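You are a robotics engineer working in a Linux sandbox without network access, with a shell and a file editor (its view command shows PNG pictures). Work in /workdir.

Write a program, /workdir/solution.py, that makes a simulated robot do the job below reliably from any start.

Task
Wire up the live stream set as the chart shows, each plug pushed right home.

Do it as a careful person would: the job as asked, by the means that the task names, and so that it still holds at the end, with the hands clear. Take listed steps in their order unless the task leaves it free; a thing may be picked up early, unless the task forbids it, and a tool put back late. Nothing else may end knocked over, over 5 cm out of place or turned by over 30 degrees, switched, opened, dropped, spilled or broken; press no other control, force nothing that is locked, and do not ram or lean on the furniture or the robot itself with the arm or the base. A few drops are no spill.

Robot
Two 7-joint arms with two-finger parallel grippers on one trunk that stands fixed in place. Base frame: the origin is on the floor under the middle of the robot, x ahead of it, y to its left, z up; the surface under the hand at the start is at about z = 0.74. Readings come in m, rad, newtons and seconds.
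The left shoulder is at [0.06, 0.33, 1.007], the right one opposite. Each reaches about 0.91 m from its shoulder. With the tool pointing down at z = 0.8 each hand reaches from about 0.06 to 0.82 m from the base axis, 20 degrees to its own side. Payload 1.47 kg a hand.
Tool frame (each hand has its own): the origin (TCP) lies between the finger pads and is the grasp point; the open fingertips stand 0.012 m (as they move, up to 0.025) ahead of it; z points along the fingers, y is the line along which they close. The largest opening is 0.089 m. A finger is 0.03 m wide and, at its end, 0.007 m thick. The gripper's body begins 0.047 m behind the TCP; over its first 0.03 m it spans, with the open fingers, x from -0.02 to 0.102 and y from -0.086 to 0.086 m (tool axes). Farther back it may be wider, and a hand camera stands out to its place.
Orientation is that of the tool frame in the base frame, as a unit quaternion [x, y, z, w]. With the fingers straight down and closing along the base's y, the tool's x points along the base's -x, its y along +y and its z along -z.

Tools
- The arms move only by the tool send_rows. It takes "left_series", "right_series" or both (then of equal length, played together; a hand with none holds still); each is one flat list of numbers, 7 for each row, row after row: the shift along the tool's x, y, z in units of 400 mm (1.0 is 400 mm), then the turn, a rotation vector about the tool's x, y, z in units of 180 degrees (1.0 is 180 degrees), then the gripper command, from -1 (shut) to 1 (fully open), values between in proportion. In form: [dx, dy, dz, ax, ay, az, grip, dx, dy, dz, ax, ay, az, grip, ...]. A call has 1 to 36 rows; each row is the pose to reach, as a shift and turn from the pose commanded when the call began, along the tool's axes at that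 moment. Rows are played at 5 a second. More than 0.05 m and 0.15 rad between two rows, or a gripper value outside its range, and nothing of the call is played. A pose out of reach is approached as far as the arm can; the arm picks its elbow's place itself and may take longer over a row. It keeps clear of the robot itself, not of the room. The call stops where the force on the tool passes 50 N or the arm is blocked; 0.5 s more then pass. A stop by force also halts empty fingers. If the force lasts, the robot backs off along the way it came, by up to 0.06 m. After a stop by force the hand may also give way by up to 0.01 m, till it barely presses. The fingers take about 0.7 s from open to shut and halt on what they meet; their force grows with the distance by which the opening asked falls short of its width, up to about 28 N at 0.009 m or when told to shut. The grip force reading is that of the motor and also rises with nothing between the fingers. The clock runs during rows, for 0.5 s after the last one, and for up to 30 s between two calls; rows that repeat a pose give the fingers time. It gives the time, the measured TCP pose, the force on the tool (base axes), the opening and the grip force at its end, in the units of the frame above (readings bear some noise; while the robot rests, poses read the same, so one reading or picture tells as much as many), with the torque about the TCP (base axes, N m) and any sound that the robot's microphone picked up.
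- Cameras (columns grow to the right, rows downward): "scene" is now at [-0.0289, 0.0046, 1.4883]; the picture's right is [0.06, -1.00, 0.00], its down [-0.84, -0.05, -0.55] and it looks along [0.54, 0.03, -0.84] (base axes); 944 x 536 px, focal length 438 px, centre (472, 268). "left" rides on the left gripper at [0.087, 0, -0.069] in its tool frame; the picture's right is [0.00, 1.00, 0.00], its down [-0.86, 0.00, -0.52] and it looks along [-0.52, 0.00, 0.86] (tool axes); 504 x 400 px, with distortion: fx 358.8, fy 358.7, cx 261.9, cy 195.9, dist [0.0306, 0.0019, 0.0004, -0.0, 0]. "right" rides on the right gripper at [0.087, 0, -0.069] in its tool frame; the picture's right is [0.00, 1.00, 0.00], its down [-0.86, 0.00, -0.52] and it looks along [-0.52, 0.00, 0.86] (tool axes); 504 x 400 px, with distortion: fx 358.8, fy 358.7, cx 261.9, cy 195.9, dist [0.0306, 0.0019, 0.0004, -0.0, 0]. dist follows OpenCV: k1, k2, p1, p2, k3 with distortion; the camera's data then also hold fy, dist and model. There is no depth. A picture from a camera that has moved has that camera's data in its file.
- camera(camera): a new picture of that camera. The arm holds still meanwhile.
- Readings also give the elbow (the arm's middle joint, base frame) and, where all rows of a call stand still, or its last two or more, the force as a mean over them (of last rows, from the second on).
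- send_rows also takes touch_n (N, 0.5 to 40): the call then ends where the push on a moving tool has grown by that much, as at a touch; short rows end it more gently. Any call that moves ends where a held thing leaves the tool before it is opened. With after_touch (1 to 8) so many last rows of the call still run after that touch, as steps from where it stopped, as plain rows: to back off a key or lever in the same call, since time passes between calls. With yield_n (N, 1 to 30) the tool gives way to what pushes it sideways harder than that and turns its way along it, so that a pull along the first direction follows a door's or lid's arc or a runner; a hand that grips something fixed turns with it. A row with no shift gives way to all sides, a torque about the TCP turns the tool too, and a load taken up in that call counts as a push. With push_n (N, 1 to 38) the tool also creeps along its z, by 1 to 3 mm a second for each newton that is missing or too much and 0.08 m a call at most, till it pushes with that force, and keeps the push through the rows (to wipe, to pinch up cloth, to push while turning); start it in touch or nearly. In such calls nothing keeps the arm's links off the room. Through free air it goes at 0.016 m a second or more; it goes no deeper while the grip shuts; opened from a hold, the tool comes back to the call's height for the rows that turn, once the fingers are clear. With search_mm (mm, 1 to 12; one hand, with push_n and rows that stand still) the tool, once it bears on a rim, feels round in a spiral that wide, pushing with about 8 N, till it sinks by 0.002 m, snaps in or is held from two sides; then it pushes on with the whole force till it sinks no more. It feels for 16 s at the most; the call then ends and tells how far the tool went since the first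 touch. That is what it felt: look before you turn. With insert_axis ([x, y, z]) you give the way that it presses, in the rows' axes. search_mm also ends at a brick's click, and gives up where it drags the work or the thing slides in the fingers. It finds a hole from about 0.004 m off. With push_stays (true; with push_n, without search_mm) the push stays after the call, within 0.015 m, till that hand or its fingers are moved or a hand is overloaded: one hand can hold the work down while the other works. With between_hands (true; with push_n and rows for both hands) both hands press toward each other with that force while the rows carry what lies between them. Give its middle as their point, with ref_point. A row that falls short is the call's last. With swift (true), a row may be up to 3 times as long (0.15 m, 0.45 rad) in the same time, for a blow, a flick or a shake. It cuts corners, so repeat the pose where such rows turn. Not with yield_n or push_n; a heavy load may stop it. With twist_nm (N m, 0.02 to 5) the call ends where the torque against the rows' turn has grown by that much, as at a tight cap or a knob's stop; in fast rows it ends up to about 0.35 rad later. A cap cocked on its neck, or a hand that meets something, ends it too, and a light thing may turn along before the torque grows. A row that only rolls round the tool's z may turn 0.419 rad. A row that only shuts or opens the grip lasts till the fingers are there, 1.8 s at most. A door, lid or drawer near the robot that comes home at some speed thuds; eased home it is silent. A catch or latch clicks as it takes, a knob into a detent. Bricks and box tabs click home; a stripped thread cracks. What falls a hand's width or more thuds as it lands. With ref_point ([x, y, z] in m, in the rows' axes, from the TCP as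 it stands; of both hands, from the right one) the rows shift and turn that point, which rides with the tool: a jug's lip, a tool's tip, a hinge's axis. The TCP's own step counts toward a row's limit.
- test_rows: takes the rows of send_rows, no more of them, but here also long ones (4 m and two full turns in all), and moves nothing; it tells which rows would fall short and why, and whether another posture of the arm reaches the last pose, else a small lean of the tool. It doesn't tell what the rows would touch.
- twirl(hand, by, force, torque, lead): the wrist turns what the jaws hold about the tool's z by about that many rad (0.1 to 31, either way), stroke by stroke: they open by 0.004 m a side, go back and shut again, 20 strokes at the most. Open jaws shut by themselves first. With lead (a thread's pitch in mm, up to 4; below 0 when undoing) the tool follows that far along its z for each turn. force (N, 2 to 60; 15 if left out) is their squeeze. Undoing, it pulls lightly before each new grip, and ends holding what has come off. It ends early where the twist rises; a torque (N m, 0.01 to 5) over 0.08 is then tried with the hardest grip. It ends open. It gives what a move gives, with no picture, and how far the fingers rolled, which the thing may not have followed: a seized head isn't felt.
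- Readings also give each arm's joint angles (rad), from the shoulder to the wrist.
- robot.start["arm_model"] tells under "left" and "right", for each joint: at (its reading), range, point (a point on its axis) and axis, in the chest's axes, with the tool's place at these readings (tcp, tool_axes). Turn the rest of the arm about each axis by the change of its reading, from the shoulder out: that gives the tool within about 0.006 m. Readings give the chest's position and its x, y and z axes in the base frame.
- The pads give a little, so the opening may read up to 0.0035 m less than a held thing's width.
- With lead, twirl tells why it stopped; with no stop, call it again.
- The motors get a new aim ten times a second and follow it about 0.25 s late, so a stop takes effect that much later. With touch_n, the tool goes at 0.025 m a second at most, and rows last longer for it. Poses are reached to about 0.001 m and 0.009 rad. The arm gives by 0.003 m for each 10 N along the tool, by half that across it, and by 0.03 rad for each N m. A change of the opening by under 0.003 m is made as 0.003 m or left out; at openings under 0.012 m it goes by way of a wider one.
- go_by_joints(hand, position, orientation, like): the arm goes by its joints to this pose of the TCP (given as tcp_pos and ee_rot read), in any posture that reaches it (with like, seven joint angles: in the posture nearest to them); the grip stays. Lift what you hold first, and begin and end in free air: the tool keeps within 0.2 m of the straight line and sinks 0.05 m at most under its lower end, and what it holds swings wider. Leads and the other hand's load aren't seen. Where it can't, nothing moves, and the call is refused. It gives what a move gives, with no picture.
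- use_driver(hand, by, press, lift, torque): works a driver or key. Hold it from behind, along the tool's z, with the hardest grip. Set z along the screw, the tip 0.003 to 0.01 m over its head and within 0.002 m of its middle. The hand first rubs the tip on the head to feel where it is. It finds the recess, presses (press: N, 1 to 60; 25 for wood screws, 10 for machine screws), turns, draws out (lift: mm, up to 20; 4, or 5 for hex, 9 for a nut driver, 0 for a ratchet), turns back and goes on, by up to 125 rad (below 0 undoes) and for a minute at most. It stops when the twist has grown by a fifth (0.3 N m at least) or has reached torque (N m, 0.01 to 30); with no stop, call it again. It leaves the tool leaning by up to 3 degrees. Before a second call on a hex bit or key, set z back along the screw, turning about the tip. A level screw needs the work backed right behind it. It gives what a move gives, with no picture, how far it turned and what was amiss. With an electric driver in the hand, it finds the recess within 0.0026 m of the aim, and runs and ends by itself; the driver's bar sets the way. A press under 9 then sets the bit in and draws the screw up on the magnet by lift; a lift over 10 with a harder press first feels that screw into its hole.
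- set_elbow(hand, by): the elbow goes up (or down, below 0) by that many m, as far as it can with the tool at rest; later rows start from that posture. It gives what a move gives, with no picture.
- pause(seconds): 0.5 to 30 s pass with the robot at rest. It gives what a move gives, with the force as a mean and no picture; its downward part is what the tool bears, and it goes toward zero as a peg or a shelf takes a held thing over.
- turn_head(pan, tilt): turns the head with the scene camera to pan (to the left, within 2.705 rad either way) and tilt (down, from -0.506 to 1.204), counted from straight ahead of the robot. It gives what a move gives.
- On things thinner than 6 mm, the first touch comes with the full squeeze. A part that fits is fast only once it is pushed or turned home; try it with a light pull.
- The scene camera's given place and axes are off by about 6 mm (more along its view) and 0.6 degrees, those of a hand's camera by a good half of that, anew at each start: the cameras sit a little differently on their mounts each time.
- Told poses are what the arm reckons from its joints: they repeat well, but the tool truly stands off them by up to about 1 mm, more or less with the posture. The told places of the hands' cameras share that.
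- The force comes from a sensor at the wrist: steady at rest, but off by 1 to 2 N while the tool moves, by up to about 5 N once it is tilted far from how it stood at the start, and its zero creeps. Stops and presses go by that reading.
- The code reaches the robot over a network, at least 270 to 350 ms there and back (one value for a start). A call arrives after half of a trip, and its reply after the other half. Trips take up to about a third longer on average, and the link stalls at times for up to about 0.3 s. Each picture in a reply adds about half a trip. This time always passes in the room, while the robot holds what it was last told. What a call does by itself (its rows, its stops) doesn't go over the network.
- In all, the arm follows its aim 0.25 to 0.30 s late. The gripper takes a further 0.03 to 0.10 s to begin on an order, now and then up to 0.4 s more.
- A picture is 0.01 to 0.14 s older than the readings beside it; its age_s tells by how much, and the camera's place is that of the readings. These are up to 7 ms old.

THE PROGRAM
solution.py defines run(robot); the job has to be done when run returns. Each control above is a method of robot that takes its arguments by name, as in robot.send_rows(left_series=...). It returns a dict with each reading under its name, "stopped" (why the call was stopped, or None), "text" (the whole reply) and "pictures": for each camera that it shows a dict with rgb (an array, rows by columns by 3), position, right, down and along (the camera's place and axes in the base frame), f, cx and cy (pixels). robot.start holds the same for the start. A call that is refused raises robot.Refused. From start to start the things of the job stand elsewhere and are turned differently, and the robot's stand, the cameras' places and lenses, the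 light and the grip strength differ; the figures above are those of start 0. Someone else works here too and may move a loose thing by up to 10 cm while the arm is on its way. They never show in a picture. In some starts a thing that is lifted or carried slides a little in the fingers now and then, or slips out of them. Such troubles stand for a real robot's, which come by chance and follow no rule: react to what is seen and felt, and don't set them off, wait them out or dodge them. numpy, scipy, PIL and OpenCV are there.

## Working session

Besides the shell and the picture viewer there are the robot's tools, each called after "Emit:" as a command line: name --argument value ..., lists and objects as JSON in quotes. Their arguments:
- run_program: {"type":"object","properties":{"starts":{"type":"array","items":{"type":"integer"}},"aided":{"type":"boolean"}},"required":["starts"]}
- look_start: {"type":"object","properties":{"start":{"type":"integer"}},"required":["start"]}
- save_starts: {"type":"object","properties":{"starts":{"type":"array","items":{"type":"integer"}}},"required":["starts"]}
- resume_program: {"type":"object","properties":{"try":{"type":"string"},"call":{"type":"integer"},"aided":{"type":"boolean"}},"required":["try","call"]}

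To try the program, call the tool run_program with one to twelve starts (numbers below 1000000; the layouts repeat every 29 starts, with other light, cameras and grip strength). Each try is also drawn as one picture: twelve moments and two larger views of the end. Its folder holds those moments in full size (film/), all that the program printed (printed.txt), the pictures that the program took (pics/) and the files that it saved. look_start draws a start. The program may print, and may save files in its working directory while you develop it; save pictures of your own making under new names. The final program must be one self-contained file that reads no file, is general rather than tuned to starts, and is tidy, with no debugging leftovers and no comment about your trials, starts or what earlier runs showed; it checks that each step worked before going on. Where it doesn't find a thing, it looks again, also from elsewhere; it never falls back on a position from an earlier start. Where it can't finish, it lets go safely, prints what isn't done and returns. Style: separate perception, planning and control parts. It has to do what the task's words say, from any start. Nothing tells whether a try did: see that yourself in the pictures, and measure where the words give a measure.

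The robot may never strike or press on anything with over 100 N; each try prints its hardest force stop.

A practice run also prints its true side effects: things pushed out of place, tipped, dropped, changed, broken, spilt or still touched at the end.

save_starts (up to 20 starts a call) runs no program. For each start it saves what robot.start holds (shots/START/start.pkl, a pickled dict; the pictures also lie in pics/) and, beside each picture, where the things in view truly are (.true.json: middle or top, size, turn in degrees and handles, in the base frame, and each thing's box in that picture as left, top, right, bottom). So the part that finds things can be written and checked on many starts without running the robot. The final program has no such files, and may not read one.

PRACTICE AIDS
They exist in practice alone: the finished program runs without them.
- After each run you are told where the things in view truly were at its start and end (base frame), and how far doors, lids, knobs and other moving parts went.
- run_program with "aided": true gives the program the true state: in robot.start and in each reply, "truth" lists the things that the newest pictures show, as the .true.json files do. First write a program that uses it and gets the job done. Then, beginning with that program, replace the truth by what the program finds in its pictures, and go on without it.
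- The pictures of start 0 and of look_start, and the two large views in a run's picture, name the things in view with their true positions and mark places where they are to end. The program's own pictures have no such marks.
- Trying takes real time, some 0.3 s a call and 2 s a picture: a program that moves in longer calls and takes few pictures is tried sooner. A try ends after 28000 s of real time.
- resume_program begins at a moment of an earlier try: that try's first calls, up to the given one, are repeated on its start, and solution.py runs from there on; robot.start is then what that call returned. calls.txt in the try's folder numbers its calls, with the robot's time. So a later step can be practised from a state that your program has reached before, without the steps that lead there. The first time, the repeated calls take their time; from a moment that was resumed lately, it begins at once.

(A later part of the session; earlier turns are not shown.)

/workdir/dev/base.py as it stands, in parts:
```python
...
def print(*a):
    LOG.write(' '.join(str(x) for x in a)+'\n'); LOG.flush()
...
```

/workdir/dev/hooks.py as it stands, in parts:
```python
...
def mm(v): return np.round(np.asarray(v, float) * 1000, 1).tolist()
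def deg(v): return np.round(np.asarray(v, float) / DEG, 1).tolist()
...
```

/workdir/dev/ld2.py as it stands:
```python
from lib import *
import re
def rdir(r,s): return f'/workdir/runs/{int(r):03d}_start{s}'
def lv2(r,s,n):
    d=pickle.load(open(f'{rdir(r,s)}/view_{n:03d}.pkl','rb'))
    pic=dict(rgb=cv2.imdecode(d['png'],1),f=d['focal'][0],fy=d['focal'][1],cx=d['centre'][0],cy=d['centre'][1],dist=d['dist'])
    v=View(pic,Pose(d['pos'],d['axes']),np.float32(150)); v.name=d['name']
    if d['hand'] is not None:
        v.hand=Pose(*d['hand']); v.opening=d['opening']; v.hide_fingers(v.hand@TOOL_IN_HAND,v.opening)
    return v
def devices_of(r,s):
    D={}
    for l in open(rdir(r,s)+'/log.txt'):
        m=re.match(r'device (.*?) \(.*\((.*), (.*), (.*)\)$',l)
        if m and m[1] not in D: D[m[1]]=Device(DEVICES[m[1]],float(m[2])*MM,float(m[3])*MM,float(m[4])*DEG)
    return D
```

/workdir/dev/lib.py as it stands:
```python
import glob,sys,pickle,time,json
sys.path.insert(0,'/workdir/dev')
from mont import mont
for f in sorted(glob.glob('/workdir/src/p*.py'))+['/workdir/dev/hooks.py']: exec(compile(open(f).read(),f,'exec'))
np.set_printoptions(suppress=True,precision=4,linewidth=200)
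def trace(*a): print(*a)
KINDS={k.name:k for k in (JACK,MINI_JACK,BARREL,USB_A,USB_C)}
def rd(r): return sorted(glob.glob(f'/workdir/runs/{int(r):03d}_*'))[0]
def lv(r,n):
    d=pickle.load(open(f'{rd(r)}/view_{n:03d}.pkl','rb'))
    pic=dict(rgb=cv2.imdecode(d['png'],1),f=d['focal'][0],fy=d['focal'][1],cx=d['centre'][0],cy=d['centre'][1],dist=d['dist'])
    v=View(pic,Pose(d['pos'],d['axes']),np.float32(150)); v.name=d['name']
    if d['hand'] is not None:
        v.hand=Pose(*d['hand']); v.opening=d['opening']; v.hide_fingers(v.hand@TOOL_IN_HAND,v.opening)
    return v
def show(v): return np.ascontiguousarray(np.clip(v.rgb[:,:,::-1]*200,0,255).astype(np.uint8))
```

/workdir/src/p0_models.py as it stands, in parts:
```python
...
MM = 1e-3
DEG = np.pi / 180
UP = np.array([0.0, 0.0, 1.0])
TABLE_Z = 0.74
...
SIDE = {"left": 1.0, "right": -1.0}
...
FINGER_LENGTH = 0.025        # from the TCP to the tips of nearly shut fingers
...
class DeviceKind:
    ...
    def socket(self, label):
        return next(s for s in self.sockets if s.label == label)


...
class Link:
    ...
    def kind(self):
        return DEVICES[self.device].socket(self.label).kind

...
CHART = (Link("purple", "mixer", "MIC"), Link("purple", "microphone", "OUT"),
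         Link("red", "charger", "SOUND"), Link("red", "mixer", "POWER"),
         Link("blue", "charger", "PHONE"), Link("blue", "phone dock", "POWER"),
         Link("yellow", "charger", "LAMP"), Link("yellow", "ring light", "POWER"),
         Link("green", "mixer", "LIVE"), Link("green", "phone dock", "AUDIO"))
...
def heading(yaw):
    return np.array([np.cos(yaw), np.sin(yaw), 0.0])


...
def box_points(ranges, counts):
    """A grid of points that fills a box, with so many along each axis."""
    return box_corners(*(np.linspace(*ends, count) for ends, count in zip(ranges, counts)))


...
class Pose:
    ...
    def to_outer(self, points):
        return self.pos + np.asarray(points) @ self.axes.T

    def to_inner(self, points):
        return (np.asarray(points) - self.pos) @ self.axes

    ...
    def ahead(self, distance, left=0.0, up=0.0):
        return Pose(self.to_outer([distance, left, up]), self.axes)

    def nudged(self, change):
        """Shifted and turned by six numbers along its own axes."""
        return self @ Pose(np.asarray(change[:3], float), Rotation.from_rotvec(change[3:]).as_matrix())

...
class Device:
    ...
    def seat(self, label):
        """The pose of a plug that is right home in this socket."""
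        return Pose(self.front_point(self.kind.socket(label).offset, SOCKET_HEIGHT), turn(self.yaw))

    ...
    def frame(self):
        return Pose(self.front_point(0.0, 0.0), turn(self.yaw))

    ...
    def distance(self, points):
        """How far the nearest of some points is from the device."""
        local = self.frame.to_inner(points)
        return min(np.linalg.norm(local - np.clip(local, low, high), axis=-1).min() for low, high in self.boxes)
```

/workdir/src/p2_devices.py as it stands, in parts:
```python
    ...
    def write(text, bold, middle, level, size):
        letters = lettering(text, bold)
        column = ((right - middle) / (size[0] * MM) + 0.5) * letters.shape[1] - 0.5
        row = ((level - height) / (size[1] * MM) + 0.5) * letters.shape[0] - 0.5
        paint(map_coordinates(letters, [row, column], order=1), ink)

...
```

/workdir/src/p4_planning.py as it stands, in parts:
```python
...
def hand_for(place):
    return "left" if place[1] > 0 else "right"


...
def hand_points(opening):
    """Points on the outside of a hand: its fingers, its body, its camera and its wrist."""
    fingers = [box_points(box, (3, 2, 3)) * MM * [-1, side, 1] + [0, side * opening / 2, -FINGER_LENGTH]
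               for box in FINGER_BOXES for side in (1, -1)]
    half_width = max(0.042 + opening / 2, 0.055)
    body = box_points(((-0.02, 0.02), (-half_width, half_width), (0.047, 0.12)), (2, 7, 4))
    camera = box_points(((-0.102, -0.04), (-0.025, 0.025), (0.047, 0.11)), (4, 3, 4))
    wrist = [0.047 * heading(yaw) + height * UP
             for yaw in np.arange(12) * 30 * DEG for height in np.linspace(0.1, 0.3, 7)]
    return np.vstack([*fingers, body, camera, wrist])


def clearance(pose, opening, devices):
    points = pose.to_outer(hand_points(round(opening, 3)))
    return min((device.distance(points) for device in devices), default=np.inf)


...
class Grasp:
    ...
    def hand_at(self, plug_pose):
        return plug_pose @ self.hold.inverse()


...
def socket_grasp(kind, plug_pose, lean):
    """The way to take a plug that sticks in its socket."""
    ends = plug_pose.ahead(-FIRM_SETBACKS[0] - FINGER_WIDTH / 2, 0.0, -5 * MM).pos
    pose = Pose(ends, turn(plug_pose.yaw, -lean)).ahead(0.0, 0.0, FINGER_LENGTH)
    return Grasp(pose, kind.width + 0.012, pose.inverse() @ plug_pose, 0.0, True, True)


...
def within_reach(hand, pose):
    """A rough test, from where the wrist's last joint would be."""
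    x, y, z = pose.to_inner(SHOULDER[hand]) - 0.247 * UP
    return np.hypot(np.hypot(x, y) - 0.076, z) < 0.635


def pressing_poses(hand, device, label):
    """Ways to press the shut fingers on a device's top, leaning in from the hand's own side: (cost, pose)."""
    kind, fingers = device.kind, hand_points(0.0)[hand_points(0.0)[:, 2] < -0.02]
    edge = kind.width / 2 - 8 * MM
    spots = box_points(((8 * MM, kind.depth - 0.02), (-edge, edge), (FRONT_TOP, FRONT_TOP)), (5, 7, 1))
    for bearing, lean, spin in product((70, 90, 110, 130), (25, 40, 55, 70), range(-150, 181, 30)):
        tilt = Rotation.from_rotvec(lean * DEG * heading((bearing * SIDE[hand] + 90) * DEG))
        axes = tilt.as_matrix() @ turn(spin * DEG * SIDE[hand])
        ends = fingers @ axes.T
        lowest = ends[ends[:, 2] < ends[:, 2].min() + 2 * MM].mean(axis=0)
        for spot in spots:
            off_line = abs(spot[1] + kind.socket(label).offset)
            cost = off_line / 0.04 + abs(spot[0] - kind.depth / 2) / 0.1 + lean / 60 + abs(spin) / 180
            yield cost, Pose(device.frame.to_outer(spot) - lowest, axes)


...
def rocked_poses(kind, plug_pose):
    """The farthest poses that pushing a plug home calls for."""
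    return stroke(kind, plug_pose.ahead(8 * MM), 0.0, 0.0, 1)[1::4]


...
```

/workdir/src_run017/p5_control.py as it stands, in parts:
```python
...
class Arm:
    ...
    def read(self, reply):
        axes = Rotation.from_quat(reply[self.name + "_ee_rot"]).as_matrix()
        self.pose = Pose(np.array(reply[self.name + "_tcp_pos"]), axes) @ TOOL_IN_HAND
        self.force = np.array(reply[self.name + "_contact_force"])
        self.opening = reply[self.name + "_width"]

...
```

Emit:
run_program --starts '[0]'

```text
start 0: the program ran to its end; ended at 63 s after 47 calls; force stops 0; side effects: none; picture: runs/018_start0/film.png
truly, at the start (base frame, m): purple lead middle [0.385, 0.347, 0.743]; purple plug middle [0.523, 0.345, 0.747], turned -114.0 degrees; purple plug middle [0.479, 0.246, 0.747], turned -114.0 degrees; red lead middle [0.406, 0.059, 0.743]; red plug middle [0.497, 0.149, 0.745], turned -70.0 degrees; red plug middle [0.533, 0.047, 0.745], turned -70.0 degrees; green lead middle [0.324, 0.01, 0.743]; green plug middle [0.433, 0.083, 0.746], turned -80.0 degrees; green plug middle [0.451, -0.024, 0.746], turned -81.0 degrees; blue lead middle [0.291, -0.108, 0.741]; blue plug middle [0.414, -0.072, 0.745], turned -99.0 degrees; blue plug middle [0.398, -0.178, 0.745], turned -99.0 degrees; yellow lead middle [0.326, -0.357, 0.743]; yellow plug middle [0.446, -0.309, 0.746], turned -93.0 degrees; yellow plug middle [0.44, -0.417, 0.746], turned -93.0 degrees; phone dock middle [0.645, -0.233, 0.844], turned -97.0 degrees
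truly, at the end (base frame, m): purple lead middle [0.385, 0.347, 0.743]; purple plug middle [0.523, 0.345, 0.747], turned -114.0 degrees; purple plug middle [0.479, 0.246, 0.747], turned -114.0 degrees; red lead middle [0.406, 0.059, 0.743]; red plug middle [0.497, 0.149, 0.745], turned -70.0 degrees; red plug middle [0.533, 0.047, 0.745], turned -70.0 degrees; green lead middle [0.324, 0.01, 0.743]; green plug middle [0.433, 0.083, 0.746], turned -80.0 degrees; green plug middle [0.451, -0.024, 0.746], turned -81.0 degrees; blue lead middle [0.291, -0.108, 0.741]; blue plug middle [0.414, -0.072, 0.745], turned -99.0 degrees; blue plug middle [0.398, -0.178, 0.745], turned -99.0 degrees; yellow lead middle [0.326, -0.357, 0.743]; yellow plug middle [0.446, -0.309, 0.746], turned -93.0 degrees; yellow plug middle [0.44, -0.417, 0.746], turned -93.0 degrees; mixer middle [0.679, 0.13, 0.779], turned -91.0 degrees
```

```bash
cd /workdir && grep -v '^      \.' runs/018_start0/log.txt | cut -c1-700; ls runs/018_start0/pics | head -50
```

```text
== 90 0 0 0 cam [-1. -0. -0.] reach True
[83.6, 77.6, 71.7, 65.7, 59.7, 53.7, 47.8, 41.8, 35.9, 30.0, 24.1, 18.4, 12.8, 8.0, 5.8, 8.3, 3.5, 4.1, 5.1, 3.7, 5.0, 5.5, 3.4, 1.3, 2.2, 1.0, 2.6, 1.3, 0.9, 0.8, 0.8, 1.7, 0.7, 0.7, 1.1]
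{'stopped': None, 'text': 'right hand would fall short: row 21, 22, 23, 24, 25, 26, 27, 28, 29, 30, 31, 32, 33, 34, 35 (row 21: joint 1 at its end (1 is at the shoulder); short by 0.008 m and 0.0 rad; no clear posture reaches the last pose from here)', 'right hand would fall short': 'row 21, 22, 23, 24, 25, 26, 27, 28, 29, 30, 31, 32, 33, 34, 35 (row 21: joint 1 at its end (1 is at the shoulder); short by 0.008 m and 0.0 rad; no clear posture reaches the last pose from here)', 'pictures': {}}
14 time: 14.8
left_tcp_pos: [0.5998, 0.1, 0.9298]
left_ee_rot: [0.001, 1.0, 0.0, 0.0]
left_contact_force: [-0.2, -0.1, 0.1]
left_ft_torque: [0.01, -0.03, -0.01]
left_width: 0.0117
left_gripper_force: 0.0
left_joint angles: [0.841, 0.478, -0.548, 1.583, 0.265, 1.155, -2.909]
left_elbow: [0.197, 0.218, 1.246]
right_tcp_pos: [0.6007, -0.0169, 0.9606]
right_ee_rot: [0.0, 1.0, -0.002, 0.001]
right_contact_force: [0.0, -0.1, -0.2]
right_ft_torque: [0.0, -0.01, 0.0]
right_width: 0.0
right_gripper_force: 2 room 8.7 short [-0.7, 0.9, -0.6]
== 90 40 0 0.07 cam [-1. -0. -0.] reach True
[125.7, 120.1, 114.6, 109.2, 103.8, 98.5, 93.2, 88.1, 83.1, 78.2, 73.5, 68.2, 62.9, 57.8, 52.8, 48.1, 43.8, 39.8, 36.4, 33.8, 32.0, 27.7, 22.8, 18.5, 15.5, 12.8, 10.3, 9.9, 10.7, 8.1, 4.2, 6.1, 10.0, 7.3, 5.5]
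{'stopped': None, 'text': 'every row is in reach', 'every row is in reach': '', 'pictures': {}}
30 time: 28.7
left_tcp_pos: [0.5998, 0.0998, 0.9298]
left_ee_rot: [0.001, 1.0, 0.0, 0.0]
left_contact_force: [-0.2, 0.0, 0.0]
left_ft_torque: [-0.01, -0.03, 0.0]
left_width: 0.0117
left_gripper_force: 0.1
left_joint angles: [0.84, 0.478, -0.546, 1.583, 0.265, 1.155, -2.908]
left_elbow: [0.197, 0.218, 1.246]
right_tcp_pos: [0.6696, 0.0803, 0.9614]
right_ee_rot: [-0.001, 0.939, 0.345, 0.002]
right_contact_force: [-0.6, 0.3, 0.1]
right_ft_torque: [-0.1, -0.1, -0.08]
right_width: 0.0
right_gripper_forc room 7.4 short [0.4, -0.3, -1.4]
== 90 40 0 0.03 cam [-1. -0. -0.] reach True
[119.8, 113.8, 107.9, 102.0, 96.1, 90.2, 84.4, 78.5, 72.7, 66.9, 61.2, 55.5, 49.9, 44.4, 39.0, 33.8, 29.0, 24.7, 21.2, 16.6, 11.7, 6.6, 4.6, 5.4, 2.0, 2.9, 2.6, 1.9, 2.7, 3.8, 1.8, 1.8, 3.7, 1.7, 2.5]
{'stopped': None, 'text': 'every row is in reach', 'every row is in reach': '', 'pictures': {}}
22 time: 40.1
left_tcp_pos: [0.5999, 0.0995, 0.9298]
left_ee_rot: [0.002, 1.0, 0.0, 0.0]
left_contact_force: [-0.2, -0.1, 0.1]
left_ft_torque: [0.01, -0.04, 0.0]
left_width: 0.0117
left_gripper_force: 0.0
left_joint angles: [0.84, 0.478, -0.545, 1.581, 0.265, 1.155, -2.908]
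left_elbow: [0.197, 0.218, 1.246]
right_tcp_pos: [0.6308, 0.0317, 0.9598]
right_ee_rot: [0.001, 0.94, 0.341, -0.002]
right_contact_force: [0.1, 0.1, 0.4]
right_ft_torque: [-0.08, -0.03, -0.02]
right_width: 0.0
right_gripper_forc room 7.3 short [-0.8, 0.3, 0.2]
== 90 70 -90 0.075 cam [-0.   -0.34 -0.94] reach False
{'stopped': None, 'text': 'right hand would fall short: row 1, 2 (row 1: joint 7 at its end (1 is at the shoulder); short by 0.002 m and 0.07 rad; another posture of the arm reaches the last pose)', 'right hand would fall short': 'row 1, 2 (row 1: joint 7 at its end (1 is at the shoulder); short by 0.002 m and 0.07 rad; another posture of the arm reaches the last pose)', 'pictures': {}}
== 90 55 -90 0.075 cam [-0.   -0.57 -0.82] reach False
{'stopped': None, 'text': 'right hand would fall short: row 2 (row 2: joint 7 at its end (1 is at the shoulder); short by 0.023 m and 0.803 rad; another posture of the arm reaches the last pose)', 'right hand would fall short': 'row 2 (row 2: joint 7 at its end (1 is at the shoulder); short by 0.023 m and 0.803 rad; another posture of the arm reaches the last pose)', 'pictures': {}}
== 110 40 0 0.07 cam [-0.97  0.08 -0.22] reach True
[122.8, 116.9, 111.0, 105.0, 99.1, 93.2, 87.3, 81.4, 75.6, 69.8, 63.9, 58.2, 52.5, 46.8, 41.3, 35.9, 30.7, 25.9, 21.8, 18.6, 17.0, 16.8, 12.0, 6.1, 1.1, 6.1, 5.2, 1.2, 3.9, 4.3, 1.3, 5.0, 2.9, 1.5, 3.0]
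{'stopped': None, 'text': 'every row is in reach', 'every row is in reach': '', 'pictures': {}}
24 time: 53.9
left_tcp_pos: [0.5998, 0.0996, 0.9298]
left_ee_rot: [0.002, 1.0, 0.0, 0.0]
left_contact_force: [-0.1, 0.1, 0.2]
left_ft_torque: [-0.01, -0.03, -0.01]
left_width: 0.0117
left_gripper_force: 0.1
left_joint angles: [0.838, 0.478, -0.543, 1.581, 0.264, 1.155, -2.908]
left_elbow: [0.197, 0.218, 1.246]
right_tcp_pos: [0.6699, 0.0436, 0.9597]
right_ee_rot: [0.0, 0.939, 0.322, 0.118]
right_contact_force: [-0.8, 0.1, 0.7]
right_ft_torque: [-0.1, -0.1, -0.08]
right_width: 0.0
right_gripper_forc room 6.5 short [0.1, 0.4, 0.3]
== 90 40 180 0.07 cam [1. 0. 0.] reach False
{'stopped': None, 'text': 'right hand would fall short: row 2, 3 (row 2: joint 1 at its end (1 is at the shoulder); short by 0.001 m and 0.367 rad; another posture of the arm reaches the last pose)', 'right hand would fall short': 'row 2, 3 (row 2: joint 1 at its end (1 is at the shoulder); short by 0.001 m and 0.367 rad; another posture of the arm reaches the last pose)', 'pictures': {}}
== 90 70 -90 0.11 cam [-0.   -0.34 -0.94] reach False
{'stopped': None, 'text': 'right hand would fall short: row 1, 2 (row 1: joint 7 at its end (1 is at the shoulder); short by 0.003 m and 0.122 rad; another posture of the arm reaches the last pose)', 'right hand would fall short': 'row 1, 2 (row 1: joint 7 at its end (1 is at the shoulder); short by 0.003 m and 0.122 rad; another posture of the arm reaches the last pose)', 'pictures': {}}
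000_left.json
000_left.png
000_right.json
000_right.png
000_scene.json
000_scene.png
010_scene.json
010_scene.png
011_right.json
011_right.png
020_scene.json
020_scene.png
021_right.json
021_right.png
029_scene.json
029_scene.png
030_right.json
030_right.png
045_scene.json
045_scene.png
046_right.json
046_right.png
```

```bash
cd /workdir && python3 - <<'E'
import cv2,numpy as np
ims=[cv2.resize(cv2.imread(f'runs/018_start0/pics/{n}_scene.png')[20:260,300:640],None,fx=2,fy=2,interpolation=cv2.INTER_CUBIC) for n in ('010','020','029','045')]
cv2.imwrite('v/a.png',np.vstack([np.hstack(ims[:2]),np.hstack(ims[2:])]))
E
```

```text
(no output)
```

View /workdir/v/a.png

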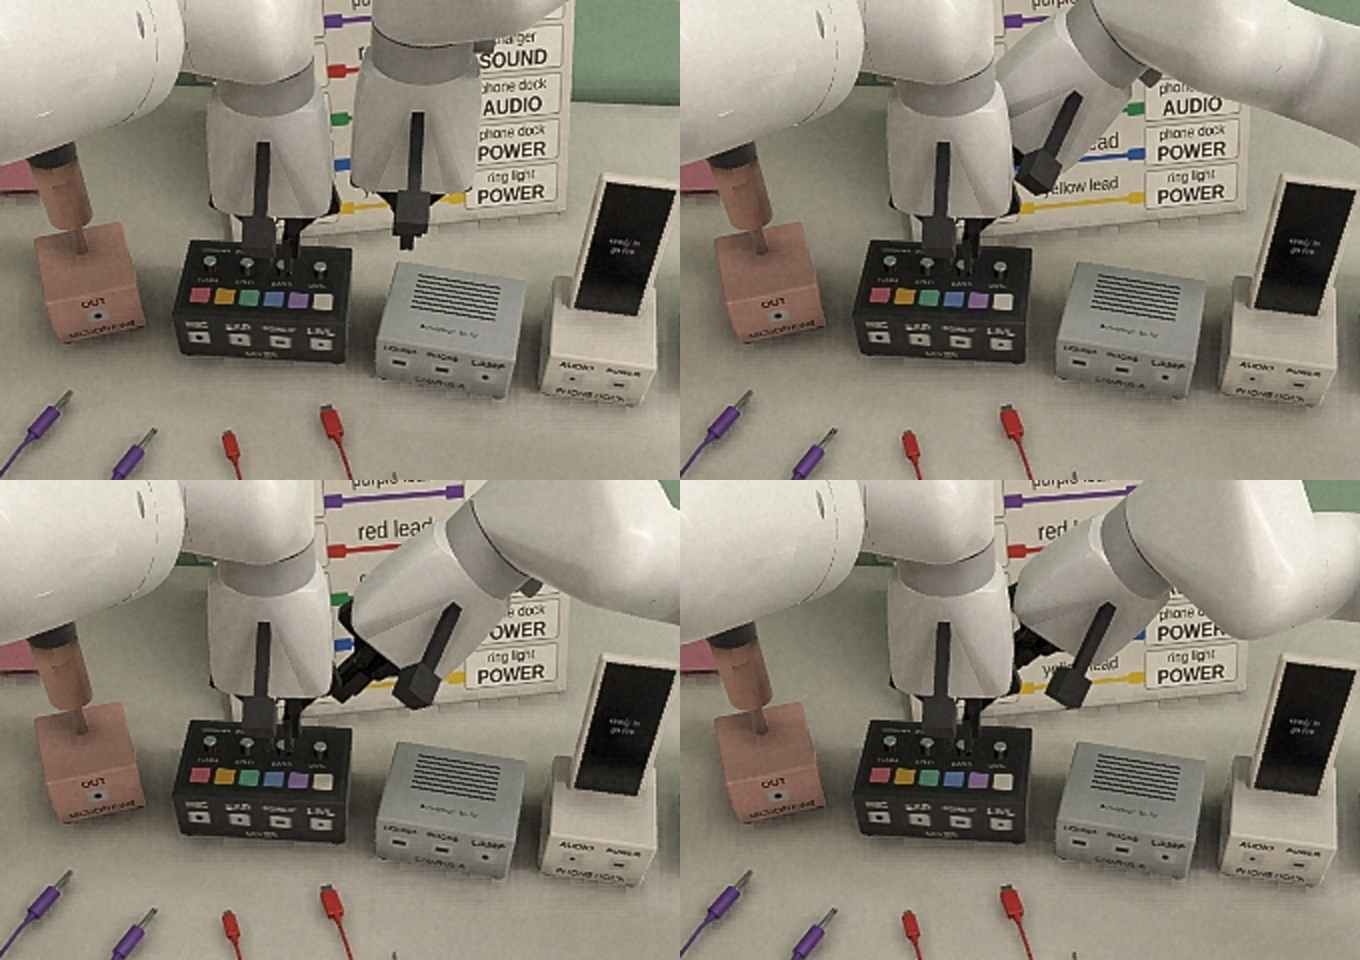

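```bash
cd /workdir && python3 - <<'E'
def sub(path, old, new):
    s=open(path).read(); assert s.count(old)==1,(path,old,s.count(old)); open(path,'w').write(s.replace(old,new))
p='src/p4_planning.py'
s=open(p).read()
a=s.index('    fingers = [box_points(box, (3, 2, 3))'); b=s.index('def clearance(')
s=s[:a]+'''    fingers = [box_points(box, (4, 2, 3)) * MM * [-1, side, 1] + [0, side * opening / 2, -FINGER_LENGTH]
               for box in FINGER_BOXES for side in (1, -1)]
    half_width = max(0.042 + opening / 2, 0.052)
    body = box_points(((-0.02, 0.02), (-half_width, half_width), (0.047, 0.12)), (3, 9, 6))
    camera = box_points(((-0.11, -0.07), (-0.016, 0.016), (0.055, 0.1)), (4, 3, 4))
    strut = np.linspace((-0.1, 0.0, 0.11), (-0.045, 0.0, 0.135), 5)
    wrist = [np.interp(height, (0.08, 0.16), (0.035, 0.047)) * heading(yaw) + height * UP
             for yaw in np.arange(18) * 20 * DEG for height in np.linspace(0.08, 0.3, 12)]
    return np.vstack([*fingers, body, camera, strut, wrist])


'''+s[b:]
open(p,'w').write(s)
sub(p,'product((70, 90, 110, 130), (25, 40, 55, 70), range(-150, 181, 30))','product((90, 110, 130), (25, 40, 55, 70), range(-30, 151, 30))')
E
cat > dev/t18.py <<'E'
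from ld2 import *
from itertools import islice
for s in (0,1,8):
    D=devices_of(17,s); print('start',s)
    for link in CHART:
        d=D[link.device]; seat=d.seat(link.label); ph=hand_for(seat.pos); hh='left' if ph=='right' else 'right'
        g=socket_grasp(link.kind,seat,0.0)
        roll=float(sys.argv[1])*SIDE[hh]*link.kind.is_round
        base=seat.nudged([0,0,0,roll,0,0])
        pts=np.vstack([g.hand_at(p).to_outer(hand_points(round(link.kind.width,3))) for p in [base.ahead(-0.008),*(rocked_poses(link.kind,base.ahead(-0.008)) if sys.argv[2]=='r' else [base])]])
        T=KDTree(pts); nb=[o for o in D.values() if o is not d]; R=[]
        for cost,pose in pressing_poses(hh,d,link.label):
            if not within_reach(hh,pose): continue
            q=pose.to_outer(hand_points(0.0))
            if not(q[:,2].min()>TABLE_Z+0.055 and q[:,0].max()<d.x+d.kind.depth and d.distance(q+6*MM*UP)>4.5*MM and clearance(pose,0.0,nb)>0.012): continue
            R.append((T.query(q,distance_upper_bound=0.08)[0].min(),cost,pose))
        if not R: print('  ',str(link),'NONE'); continue
        mx=max(r[0] for r in R)
        room,c,p=min(R,key=lambda r:r[1]+100*(r[0]<min(0.02,mx))); hp=p.to_outer(hand_points(0.0)); hp=hp[hand_points(0.0)[:,2]<0]; low=hp[hp[:,2].argmin()]
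        print('  ',str(link).ljust(32),ph[0],len(R),'max',mm(mx),'spot',mm(d.frame.to_inner(low)[:2]),'off',mm(d.frame.to_inner(low)[1]+d.kind.socket(link.label).offset),'z',np.round(p.axes[:,2],2),'cam',np.round(-p.axes[:,0],2),'room',mm(room))
E
cd dev && time python3 t18.py 0.3 r; python3 t18.py 0 n | head -22
```

```text
start 0
   purple lead to mixer MIC         l 402 max inf spot [8.0, 0.0] off -66.0 z [ 0.   -0.64  0.77] cam [-0.87 -0.38 -0.32] room 20.1
   purple lead to microphone OUT    l 65 max 4.2 spot [11.4, -45.6] off -45.6 z [-0.28 -0.77  0.57] cam [0.36 0.47 0.81] room 4.2
   red lead to charger SOUND        r 1568 max 6.9 spot [54.0, 64.5] off 18.5 z [0.   0.82 0.57] cam [-0.   -0.57  0.82] room 6.9
   red lead to mixer POWER          l 402 max 39.1 spot [58.5, -86.4] off -64.4 z [-0.32 -0.88  0.34] cam [0.28 0.26 0.93] room 39.1
   blue lead to charger PHONE       r 1568 max 30.9 spot [69.8, 67.0] off 67.0 z [0.   0.64 0.77] cam [-1.  0.  0.] room 28.5
   blue lead to phone dock POWER    r 463 max 24.8 spot [4.0, 43.5] off 67.5 z [-0.53  0.63  0.57] cam [-0.82 -0.56 -0.14] room 20.3
   yellow lead to charger LAMP      r 1568 max 76.1 spot [69.8, -19.0] off 27.0 z [0.   0.82 0.57] cam [-1.  0.  0.] room 22.0
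   yellow lead to ring light POWER  r 19 max 8.4 spot [8.0, 47.0] off 47.0 z [-0.53  0.63  0.57] cam [-0.82 -0.21 -0.53] room 8.4
   green lead to mixer LIVE         l 402 max 11.2 spot [58.5, -86.4] off -20.4 z [-0.32 -0.88  0.34] cam [0.28 0.26 0.93] room 11.2
   green lead to phone dock AUDIO   r 463 max 11.1 spot [31.0, 47.0] off 23.0 z [0.   0.94 0.34] cam [-0.   -0.34  0.94] room 11.1
start 1
   purple lead to mixer MIC         l 170 max inf spot [8.0, -28.2] off -94.2 z [-0.41 -0.49  0.77] cam [-0.9   0.12 -0.41] room 32.9
   purple lead to microphone OUT NONE
   red lead to charger SOUND        l 933 max 63.9 spot [31.0, -21.5] off -67.5 z [-0.53 -0.63  0.57] cam [-0.82  0.21 -0.53] room 21.3
   red lead to mixer POWER          l 170 max 8.1 spot [4.6, -81.0] off -59.0 z [-0.6  -0.72  0.34] cam [0.08 0.37 0.93] room 8.1
   blue lead to charger PHONE       r 1518 max 33.2 spot [69.9, 66.2] off 66.2 z [0.   0.64 0.77] cam [-1.  0.  0.] room 28.8
   blue lead to phone dock POWER    r 342 max 24.8 spot [3.7, 44.0] off 68.0 z [-0.53  0.63  0.57] cam [-0.82 -0.56 -0.14] room 20.1
   yellow lead to charger LAMP      r 1518 max inf spot [69.9, -19.8] off 26.2 z [0.   0.82 0.57] cam [-1.  0.  0.] room 26.0
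   yellow lead to ring light POWER NONE
   green lead to mixer LIVE         l 170 max 4.4 spot [54.0, -84.5] off -18.5 z [-0.28 -0.77  0.57] cam [-0.14  0.62  0.77] room 4.4
   green lead to phone dock AUDIO   r 342 max 15.2 spot [31.0, 47.0] off 23.0 z [0.   0.94 0.34] cam [-0.   -0.34  0.94] room 15.2
start 8
   purple lead to mixer MIC         l 395 max inf spot [8.0, -0.0] off -66.0 z [ 0.   -0.64  0.77] cam [-0.87 -0.38 -0.32] room 20.4
   purple lead to microphone OUT    l 28 max 11.7 spot [24.4, -39.2] off -39.2 z [-0.6  -0.72  0.34] cam [0.08 0.37 0.93] room 11.7
   red lead to charger SOUND        r 915 max 5.1 spot [81.4, 66.7] off 20.7 z [-0.28  0.77  0.57] cam [ 0.36 -0.47  0.81] room 5.1
   red lead to mixer POWER          l 395 max 33.7 spot [31.0, -84.5] off -62.5 z [-0.28 -0.77  0.57] cam [-0.95  0.14 -0.28] room 28.3
   blue lead to charger PHONE       r 915 max 34.0 spot [77.0, 64.5] off 64.5 z [-0.22  0.6   0.77] cam [-0.97 -0.08 -0.22] room 34.0
   blue lead to phone dock POWER    r 349 max 27.3 spot [31.0, 47.0] off 71.0 z [-0.53  0.63  0.57] cam [-0.82 -0.21 -0.53] room 21.2
   yellow lead to charger LAMP      r 915 max inf spot [54.0, 0.0] off 46.0 z [-0.22  0.6   0.77] cam [-0.97 -0.08 -0.22] room 25.8
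   yellow lead to ring light POWER NONE
   green lead to mixer LIVE         l 395 max 9.1 spot [81.4, -86.8] off -20.8 z [-0.28 -0.77  0.57] cam [0.36 0.47 0.81] room 9.1
   green lead to phone dock AUDIO   r 349 max 16.9 spot [31.0, 47.0] off 23.0 z [0.   0.94 0.34] cam [-0.5  -0.3   0.81] room 16.9
start 0
   purple lead to mixer MIC         l 402 max inf spot [8.0, -28.2] off -94.2 z [-0.41 -0.49  0.77] cam [-0.9   0.12 -0.41] room 26.8
   purple lead to microphone OUT    l 65 max 2.1 spot [8.0, -28.0] off -28.0 z [-0.32 -0.88  0.34] cam [-0.21  0.42  0.88] room 2.1
   red lead to charger SOUND        r 1568 max 9.7 spot [54.0, 64.5] off 18.5 z [0.   0.64 0.77] cam [-0.87  0.38 -0.32] room 9.7
   red lead to mixer POWER          l 402 max 42.5 spot [58.5, -86.4] off -64.4 z [-0.32 -0.88  0.34] cam [0.28 0.26 0.93] room 42.5
   blue lead to charger PHONE       r 1568 max 34.2 spot [54.0, 64.5] off 64.5 z [0.   0.42 0.91] cam [-0.87  0.45 -0.21] room 22.4
   blue lead to phone dock POWER    r 463 max 27.8 spot [46.9, 48.8] off 72.8 z [0.   0.64 0.77] cam [-1.  0.  0.] room 20.6
   yellow lead to charger LAMP      r 1568 max 66.7 spot [69.8, 2.5] off 48.5 z [0.   0.82 0.57] cam [-1.  0.  0.] room 30.3
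   yellow lead to ring light POWER  r 19 max 4.5 spot [8.0, 47.0] off 47.0 z [-0.6   0.72  0.34] cam [-0.32 -0.61  0.72] room 4.5
   green lead to mixer LIVE         l 402 max 6.4 spot [96.0, -81.6] off -15.6 z [-0.6  -0.72  0.34] cam [0.08 0.37 0.93] room 6.4
   green lead to phone dock AUDIO   r 463 max 6.0 spot [31.0, 47.0] off 23.0 z [0.   0.94 0.34] cam [-0.   -0.34  0.94] room 6.0
start 1
   purple lead to mixer MIC         l 170 max inf spot [8.0, -28.2] off -94.2 z [-0.22 -0.6   0.77] cam [-0.8  -0.33 -0.49] room 27.8
   purple lead to microphone OUT NONE
   red lead to charger SOUND        l 933 max 66.2 spot [77.0, 0.0] off -46.0 z [-0.14 -0.4   0.91] cam [-0.84 -0.43 -0.32] room 24.8
   red lead to mixer POWER          l 170 max 9.9 spot [8.0, -84.5] off -62.5 z [-0.28 -0.77  0.57] cam [0.75 0.19 0.63] room 9.9
   blue lead to charger PHONE       r 1518 max 36.4 spot [54.0, 43.0] off 43.0 z [0.   0.64 0.77] cam [-0.87  0.38 -0.32] room 20.2
   blue lead to phone dock POWER    r 342 max 27.7 spot [31.0, 47.0] off 71.0 z [0.   0.82 0.57] cam [-0.5  -0.5   0.71] room 20.3
   yellow lead to charger LAMP      r 1518 max 74.9 spot [54.0, -0.0] off 46.0 z [0.   0.64 0.77] cam [-0.87  0.38 -0.32] room 21.1
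   yellow lead to ring light POWER NONE
   green lead to mixer LIVE         l 170 max 7.9 spot [8.0, 84.5] off 150.5 z [-0.53 -0.63  0.57] cam [-0.59  0.75  0.28] room 7.9
   green lead to phone dock AUDIO   r 342 max 10.1 spot [31.0, 47.0] off 23.0 z [0.   0.94 0.34] cam [-0.   -0.34  0.94] room 10.1
real	0m16.472s
user	0m16.162s
sys	0m0.148s
```

```bash
cd /workdir && cat > dev/t18.py <<'E'
from ld2 import *
from itertools import islice
todo=[(8,'left'),(8,'right'),(9,'right'),(2,'left'),(2,'right'),(3,'left'),(1,'left'),(7,'right')]
DD={s:devices_of(17,s) for s in (0,1,2,3,4,5,7,8)}
for i,ph in todo:
    link=CHART[i]; print(link,ph)
    for s,D in DD.items():
        d=D[link.device]; seat=d.seat(link.label); hh='left' if ph=='right' else 'right'
        g=socket_grasp(link.kind,seat,0.0)
        roll=float(sys.argv[1])*SIDE[hh]*link.kind.is_round
        base=seat.nudged([0,0,0,roll,0,0])
        pts=np.vstack([g.hand_at(p).to_outer(hand_points(round(link.kind.width,3))) for p in [base.ahead(-0.008),base.ahead(0.002)]])
        T=KDTree(pts); nb=[o for o in D.values() if o is not d]; R=[]
        for cost,pose in pressing_poses(hh,d,link.label):
            if not within_reach(hh,pose): continue
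            q=pose.to_outer(hand_points(0.0))
            if not(q[:,2].min()>TABLE_Z+0.055 and q[:,0].max()<d.x+d.kind.depth and d.distance(q+6*MM*UP)>4.5*MM and clearance(pose,0.0,nb)>0.012): continue
            R.append((T.query(q,distance_upper_bound=0.08)[0].min(),cost,pose))
        if not R: print('  ',s,'NONE'); continue
        mx=max(r[0] for r in R)
        room,c,p=min(R,key=lambda r:r[1]+100*(r[0]<min(0.02,mx))); hp=p.to_outer(hand_points(0.0)); hp=hp[hand_points(0.0)[:,2]<0]; low=hp[hp[:,2].argmin()]
        print('  ',s,mm(seat.pos[:2]),deg(seat.yaw),'preach',within_reach(ph,g.hand_at(seat.ahead(0.008))),within_reach(ph,g.hand_at(base.ahead(0.008))),len(R),'max',mm(mx),'spot',mm(d.frame.to_inner(low)[:2]),'off',mm(d.frame.to_inner(low)[1]+d.kind.socket(link.label).offset),'z',np.round(p.axes[:,2],2),'cam',np.round(-p.axes[:,0],2),'room',mm(room))
E
cd dev && time python3 t18.py 0.35
```

```text
green lead to mixer LIVE left
   0 [617.9, 64.7] -0.6 preach True True 402 max 26.5 spot [58.5, -86.4] off -20.4 z [-0.32 -0.88  0.34] cam [0.28 0.26 0.93] room 26.5
   1 [721.1, 113.1] 9.1 preach True True 170 max 10.9 spot [54.0, -84.5] off -18.5 z [-0.28 -0.77  0.57] cam [-0.14  0.62  0.77] room 10.9
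   2 [708.0, 70.9] -10.9 preach True True 225 max 31.3 spot [100.0, -84.5] off -18.5 z [-0.41 -0.49  0.77] cam [-0.9   0.12 -0.41] room 23.2
   3 [580.9, 62.1] -4.6 preach True True 498 max 43.0 spot [54.0, -84.5] off -18.5 z [ 0.   -0.82  0.57] cam [-0.87  0.29  0.41] room 30.4
   4 [608.0, 28.2] -8.6 preach True True 454 max 33.5 spot [94.8, -85.1] off -19.1 z [-0.14 -0.4   0.91] cam [-0.99  0.03 -0.14] room 20.8
   5 [721.5, 114.1] 10.2 preach True True 190 max 20.4 spot [54.0, -84.5] off -18.5 z [-0.32 -0.88  0.34] cam [-0.21  0.42  0.88] room 20.4
   7 [674.8, 175.8] -4.0 preach True True 204 max 37.9 spot [54.0, -84.5] off -18.5 z [-0.32 -0.88  0.34] cam [-0.64  0.47  0.6 ] room 29.7
   8 [660.8, 62.6] 1.9 preach True True 395 max 30.1 spot [31.0, -84.5] off -18.5 z [-0.28 -0.77  0.57] cam [-0.95  0.14 -0.28] room 20.5
green lead to mixer LIVE right
   0 [617.9, 64.7] -0.6 preach True True 404 max inf spot [8.0, 0.0] off 66.0 z [0.   0.42 0.91] cam [-0.87 -0.45  0.21] room 23.4
   1 [721.1, 113.1] 9.1 preach False False 395 max inf spot [8.0, -28.2] off 37.8 z [-0.53  0.63  0.57] cam [-0.82 -0.21 -0.53] room 20.3
   2 [708.0, 70.9] -10.9 preach False True 318 max inf spot [101.9, -23.7] off 42.3 z [-0.41  0.49  0.77] cam [-0.72  0.33 -0.6 ] room 29.3
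   3 [580.9, 62.1] -4.6 preach True True 407 max inf spot [8.0, -0.0] off 66.0 z [0.   0.42 0.91] cam [-0.87 -0.45  0.21] room 24.0
   4 [608.0, 28.2] -8.6 preach True True 399 max inf spot [100.0, -28.2] off 37.8 z [-0.41  0.49  0.77] cam [-0.12 -0.86  0.49] room 21.2
   5 [721.5, 114.1] 10.2 preach False False 371 max inf spot [8.0, -28.2] off 37.8 z [-0.53  0.63  0.57] cam [-0.82 -0.21 -0.53] room 20.3
   7 [674.8, 175.8] -4.0 preach False False 411 max inf spot [8.0, 0.0] off 66.0 z [0.   0.42 0.91] cam [-0.87 -0.45  0.21] room 23.9
   8 [660.8, 62.6] 1.9 preach True True 375 max inf spot [8.0, -28.2] off 37.8 z [-0.53  0.63  0.57] cam [-0.82 -0.21 -0.53] room 20.3
green lead to phone dock AUDIO right
   0 [586.9, -202.4] -6.6 preach True True 463 max 24.7 spot [31.0, 47.0] off 23.0 z [0.   0.94 0.34] cam [-0.   -0.34  0.94] room 24.7
   1 [677.2, -155.1] -0.3 preach True True 342 max 25.5 spot [31.0, 31.3] off 7.3 z [0.   0.94 0.34] cam [-0.   -0.34  0.94] room 20.0
   2 [652.0, -199.1] 1.1 preach True True 379 max 25.7 spot [31.0, 31.3] off 7.3 z [0.   0.94 0.34] cam [-0.   -0.34  0.94] room 20.7
   3 [661.1, -214.0] 4.2 preach True True 229 max 25.7 spot [31.0, 47.0] off 23.0 z [0.   0.82 0.57] cam [-0.5  -0.5   0.71] room 20.4
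   4 [573.9, -258.5] -3.0 preach True True 433 max 25.1 spot [31.0, 47.0] off 23.0 z [0.   0.82 0.57] cam [-0.   -0.57  0.82] room 20.0
   5 [688.5, -165.7] 0.2 preach True True 299 max 25.6 spot [31.0, 47.0] off 23.0 z [0.   0.94 0.34] cam [-0.   -0.34  0.94] room 25.6
   7 [711.4, -107.1] -7.6 preach True True 360 max 19.2 spot [31.0, 47.0] off 23.0 z [-0.32  0.88  0.34] cam [-0.21 -0.42  0.88] room 19.2
   8 [647.0, -212.6] 2.2 preach True True 349 max 25.9 spot [31.0, 47.0] off 23.0 z [0.   0.82 0.57] cam [-0.5  -0.5   0.71] room 20.1
red lead to charger SOUND left
   0 [597.9, -20.2] -9.0 preach True True 932 max 57.8 spot [77.0, 0.0] off -46.0 z [-0.14 -0.4   0.91] cam [-0.84 -0.43 -0.32] room 23.6
   1 [677.9, 23.3] -6.0 preach True True 933 max 65.0 spot [77.0, 0.0] off -46.0 z [-0.14 -0.4   0.91] cam [-0.84 -0.43 -0.32] room 23.1
   2 [689.0, -19.4] 0.0 preach True True 587 max 48.0 spot [3.5, -40.2] off -86.2 z [-0.41 -0.49  0.77] cam [-0.84  0.53 -0.11] room 26.6
   3 [635.5, -25.6] -1.9 preach True True 1060 max 64.5 spot [48.7, -21.5] off -67.5 z [-0.14 -0.4   0.91] cam [-0.99  0.03 -0.14] room 26.4
   4 [607.2, -68.6] 1.4 preach True True 763 max 47.6 spot [8.0, -43.0] off -89.0 z [-0.41 -0.49  0.77] cam [-0.9   0.12 -0.41] room 20.3
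   5 [727.5, 31.9] -16.7 preach False False 649 max 54.2 spot [31.0, -21.5] off -67.5 z [-0.53 -0.63  0.57] cam [-0.82  0.21 -0.53] room 27.4
   7 [704.3, 80.5] -0.3 preach True True 929 max 64.3 spot [54.0, -43.0] off -89.0 z [-0.27 -0.32  0.91] cam [-0.96  0.05 -0.27] room 22.4
   8 [708.5, -21.6] -0.6 preach False False 485 max 18.9 spot [8.0, -43.0] off -89.0 z [-0.53 -0.63  0.57] cam [-0.59  0.75  0.28] room 18.9
red lead to charger SOUND right
   0 [597.9, -20.2] -9.0 preach True True 1568 max 9.0 spot [54.0, 64.5] off 18.5 z [0.   0.64 0.77] cam [-0.87  0.38 -0.32] room 9.0
   1 [677.9, 23.3] -6.0 preach True True 1518 max 9.3 spot [54.0, 64.5] off 18.5 z [0.   0.64 0.77] cam [-0.87  0.38 -0.32] room 9.3
   2 [689.0, -19.4] 0.0 preach True True 1227 max 11.8 spot [77.0, 64.5] off 18.5 z [-0.22  0.6   0.77] cam [-0.8   0.33 -0.49] room 11.8
   3 [635.5, -25.6] -1.9 preach True True 1362 max 9.7 spot [54.0, 64.5] off 18.5 z [0.   0.64 0.77] cam [-0.87  0.38 -0.32] room 9.7
   4 [607.2, -68.6] 1.4 preach True True 1462 max 12.6 spot [77.0, 64.5] off 18.5 z [-0.22  0.6   0.77] cam [-0.8   0.33 -0.49] room 12.6
   5 [727.5, 31.9] -16.7 preach False False 1193 max 4.9 spot [8.0, -64.5] off -110.5 z [-0.27  0.32  0.91] cam [-0.05 -0.95  0.32] room 4.9
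   7 [704.3, 80.5] -0.3 preach False False 1336 max 7.2 spot [54.0, 64.5] off 18.5 z [0.   0.82 0.57] cam [-0.   -0.57  0.82] room 7.2
   8 [708.5, -21.6] -0.6 preach True True 915 max 6.6 spot [81.4, 66.7] off 20.7 z [-0.28  0.77  0.57] cam [ 0.36 -0.47  0.81] room 6.6
red lead to mixer POWER left
   0 [618.4, 108.7] -0.6 preach True True 402 max 41.1 spot [58.5, -86.4] off -64.4 z [-0.32 -0.88  0.34] cam [0.28 0.26 0.93] room 41.1
   1 [714.2, 156.6] 9.1 preach True True 170 max 9.2 spot [12.2, -87.2] off -65.2 z [-0.32 -0.88  0.34] cam [0.28 0.26 0.93] room 9.2
   2 [716.3, 114.1] -10.9 preach True True 225 max 40.7 spot [100.0, -84.5] off -62.5 z [-0.41 -0.49  0.77] cam [-0.9   0.12 -0.41] room 40.7
   3 [584.4, 106.0] -4.6 preach True True 498 max 50.7 spot [54.0, -84.5] off -62.5 z [ 0.   -0.82  0.57] cam [-0.87  0.29  0.41] room 32.3
   4 [614.6, 71.7] -8.6 preach True True 454 max 49.2 spot [94.8, -85.1] off -63.1 z [-0.14 -0.4   0.91] cam [-0.99  0.03 -0.14] room 33.0
   5 [713.7, 157.4] 10.2 preach True True 190 max 25.1 spot [54.0, -84.5] off -62.5 z [-0.32 -0.88  0.34] cam [-0.21  0.42  0.88] room 25.1
   7 [677.9, 219.7] -4.0 preach True True 204 max 50.0 spot [26.4, -81.8] off -59.8 z [-0.53 -0.63  0.57] cam [-0.82  0.56 -0.14] room 21.4
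   8 [659.3, 106.6] 1.9 preach True True 395 max 33.1 spot [31.0, -84.5] off -62.5 z [-0.28 -0.77  0.57] cam [-0.95  0.14 -0.28] room 28.1
purple lead to microphone OUT left
   0 [644.2, 312.5] 20.6 preach True True 65 max 16.4 spot [11.4, -45.6] off -45.6 z [-0.28 -0.77  0.57] cam [0.36 0.47 0.81] room 16.4
   1 NONE
   2 NONE
   3 [618.5, 310.5] -13.5 preach True True 102 max 27.7 spot [23.6, -38.3] off -38.3 z [ 0.   -0.64  0.77] cam [-1. -0. -0.] room 20.4
   4 [625.4, 265.8] 28.9 preach True True 215 max 18.7 spot [8.0, -42.0] off -42.0 z [-0.32 -0.88  0.34] cam [-0.21  0.42  0.88] room 18.7
   5 NONE
   7 NONE
   8 [676.4, 312.6] -2.6 preach True True 28 max 25.3 spot [8.0, -42.0] off -42.0 z [-0.53 -0.63  0.57] cam [-0.82  0.21 -0.53] room 22.4
yellow lead to ring light POWER right
   0 [588.3, -395.4] 0.1 preach True True 19 max 26.5 spot [8.0, 47.0] off 47.0 z [-0.53  0.63  0.57] cam [-0.82 -0.21 -0.53] room 26.5
   1 NONE
   2 NONE
   3 [586.2, -403.6] -4.9 preach True True 25 max 29.3 spot [8.0, 47.0] off 47.0 z [-0.53  0.63  0.57] cam [-0.82 -0.21 -0.53] room 25.1
   4 NONE
   5 NONE
   7 NONE
   8 NONE
real	0m28.195s
user	0m28.184s
sys	0m0.043s
```

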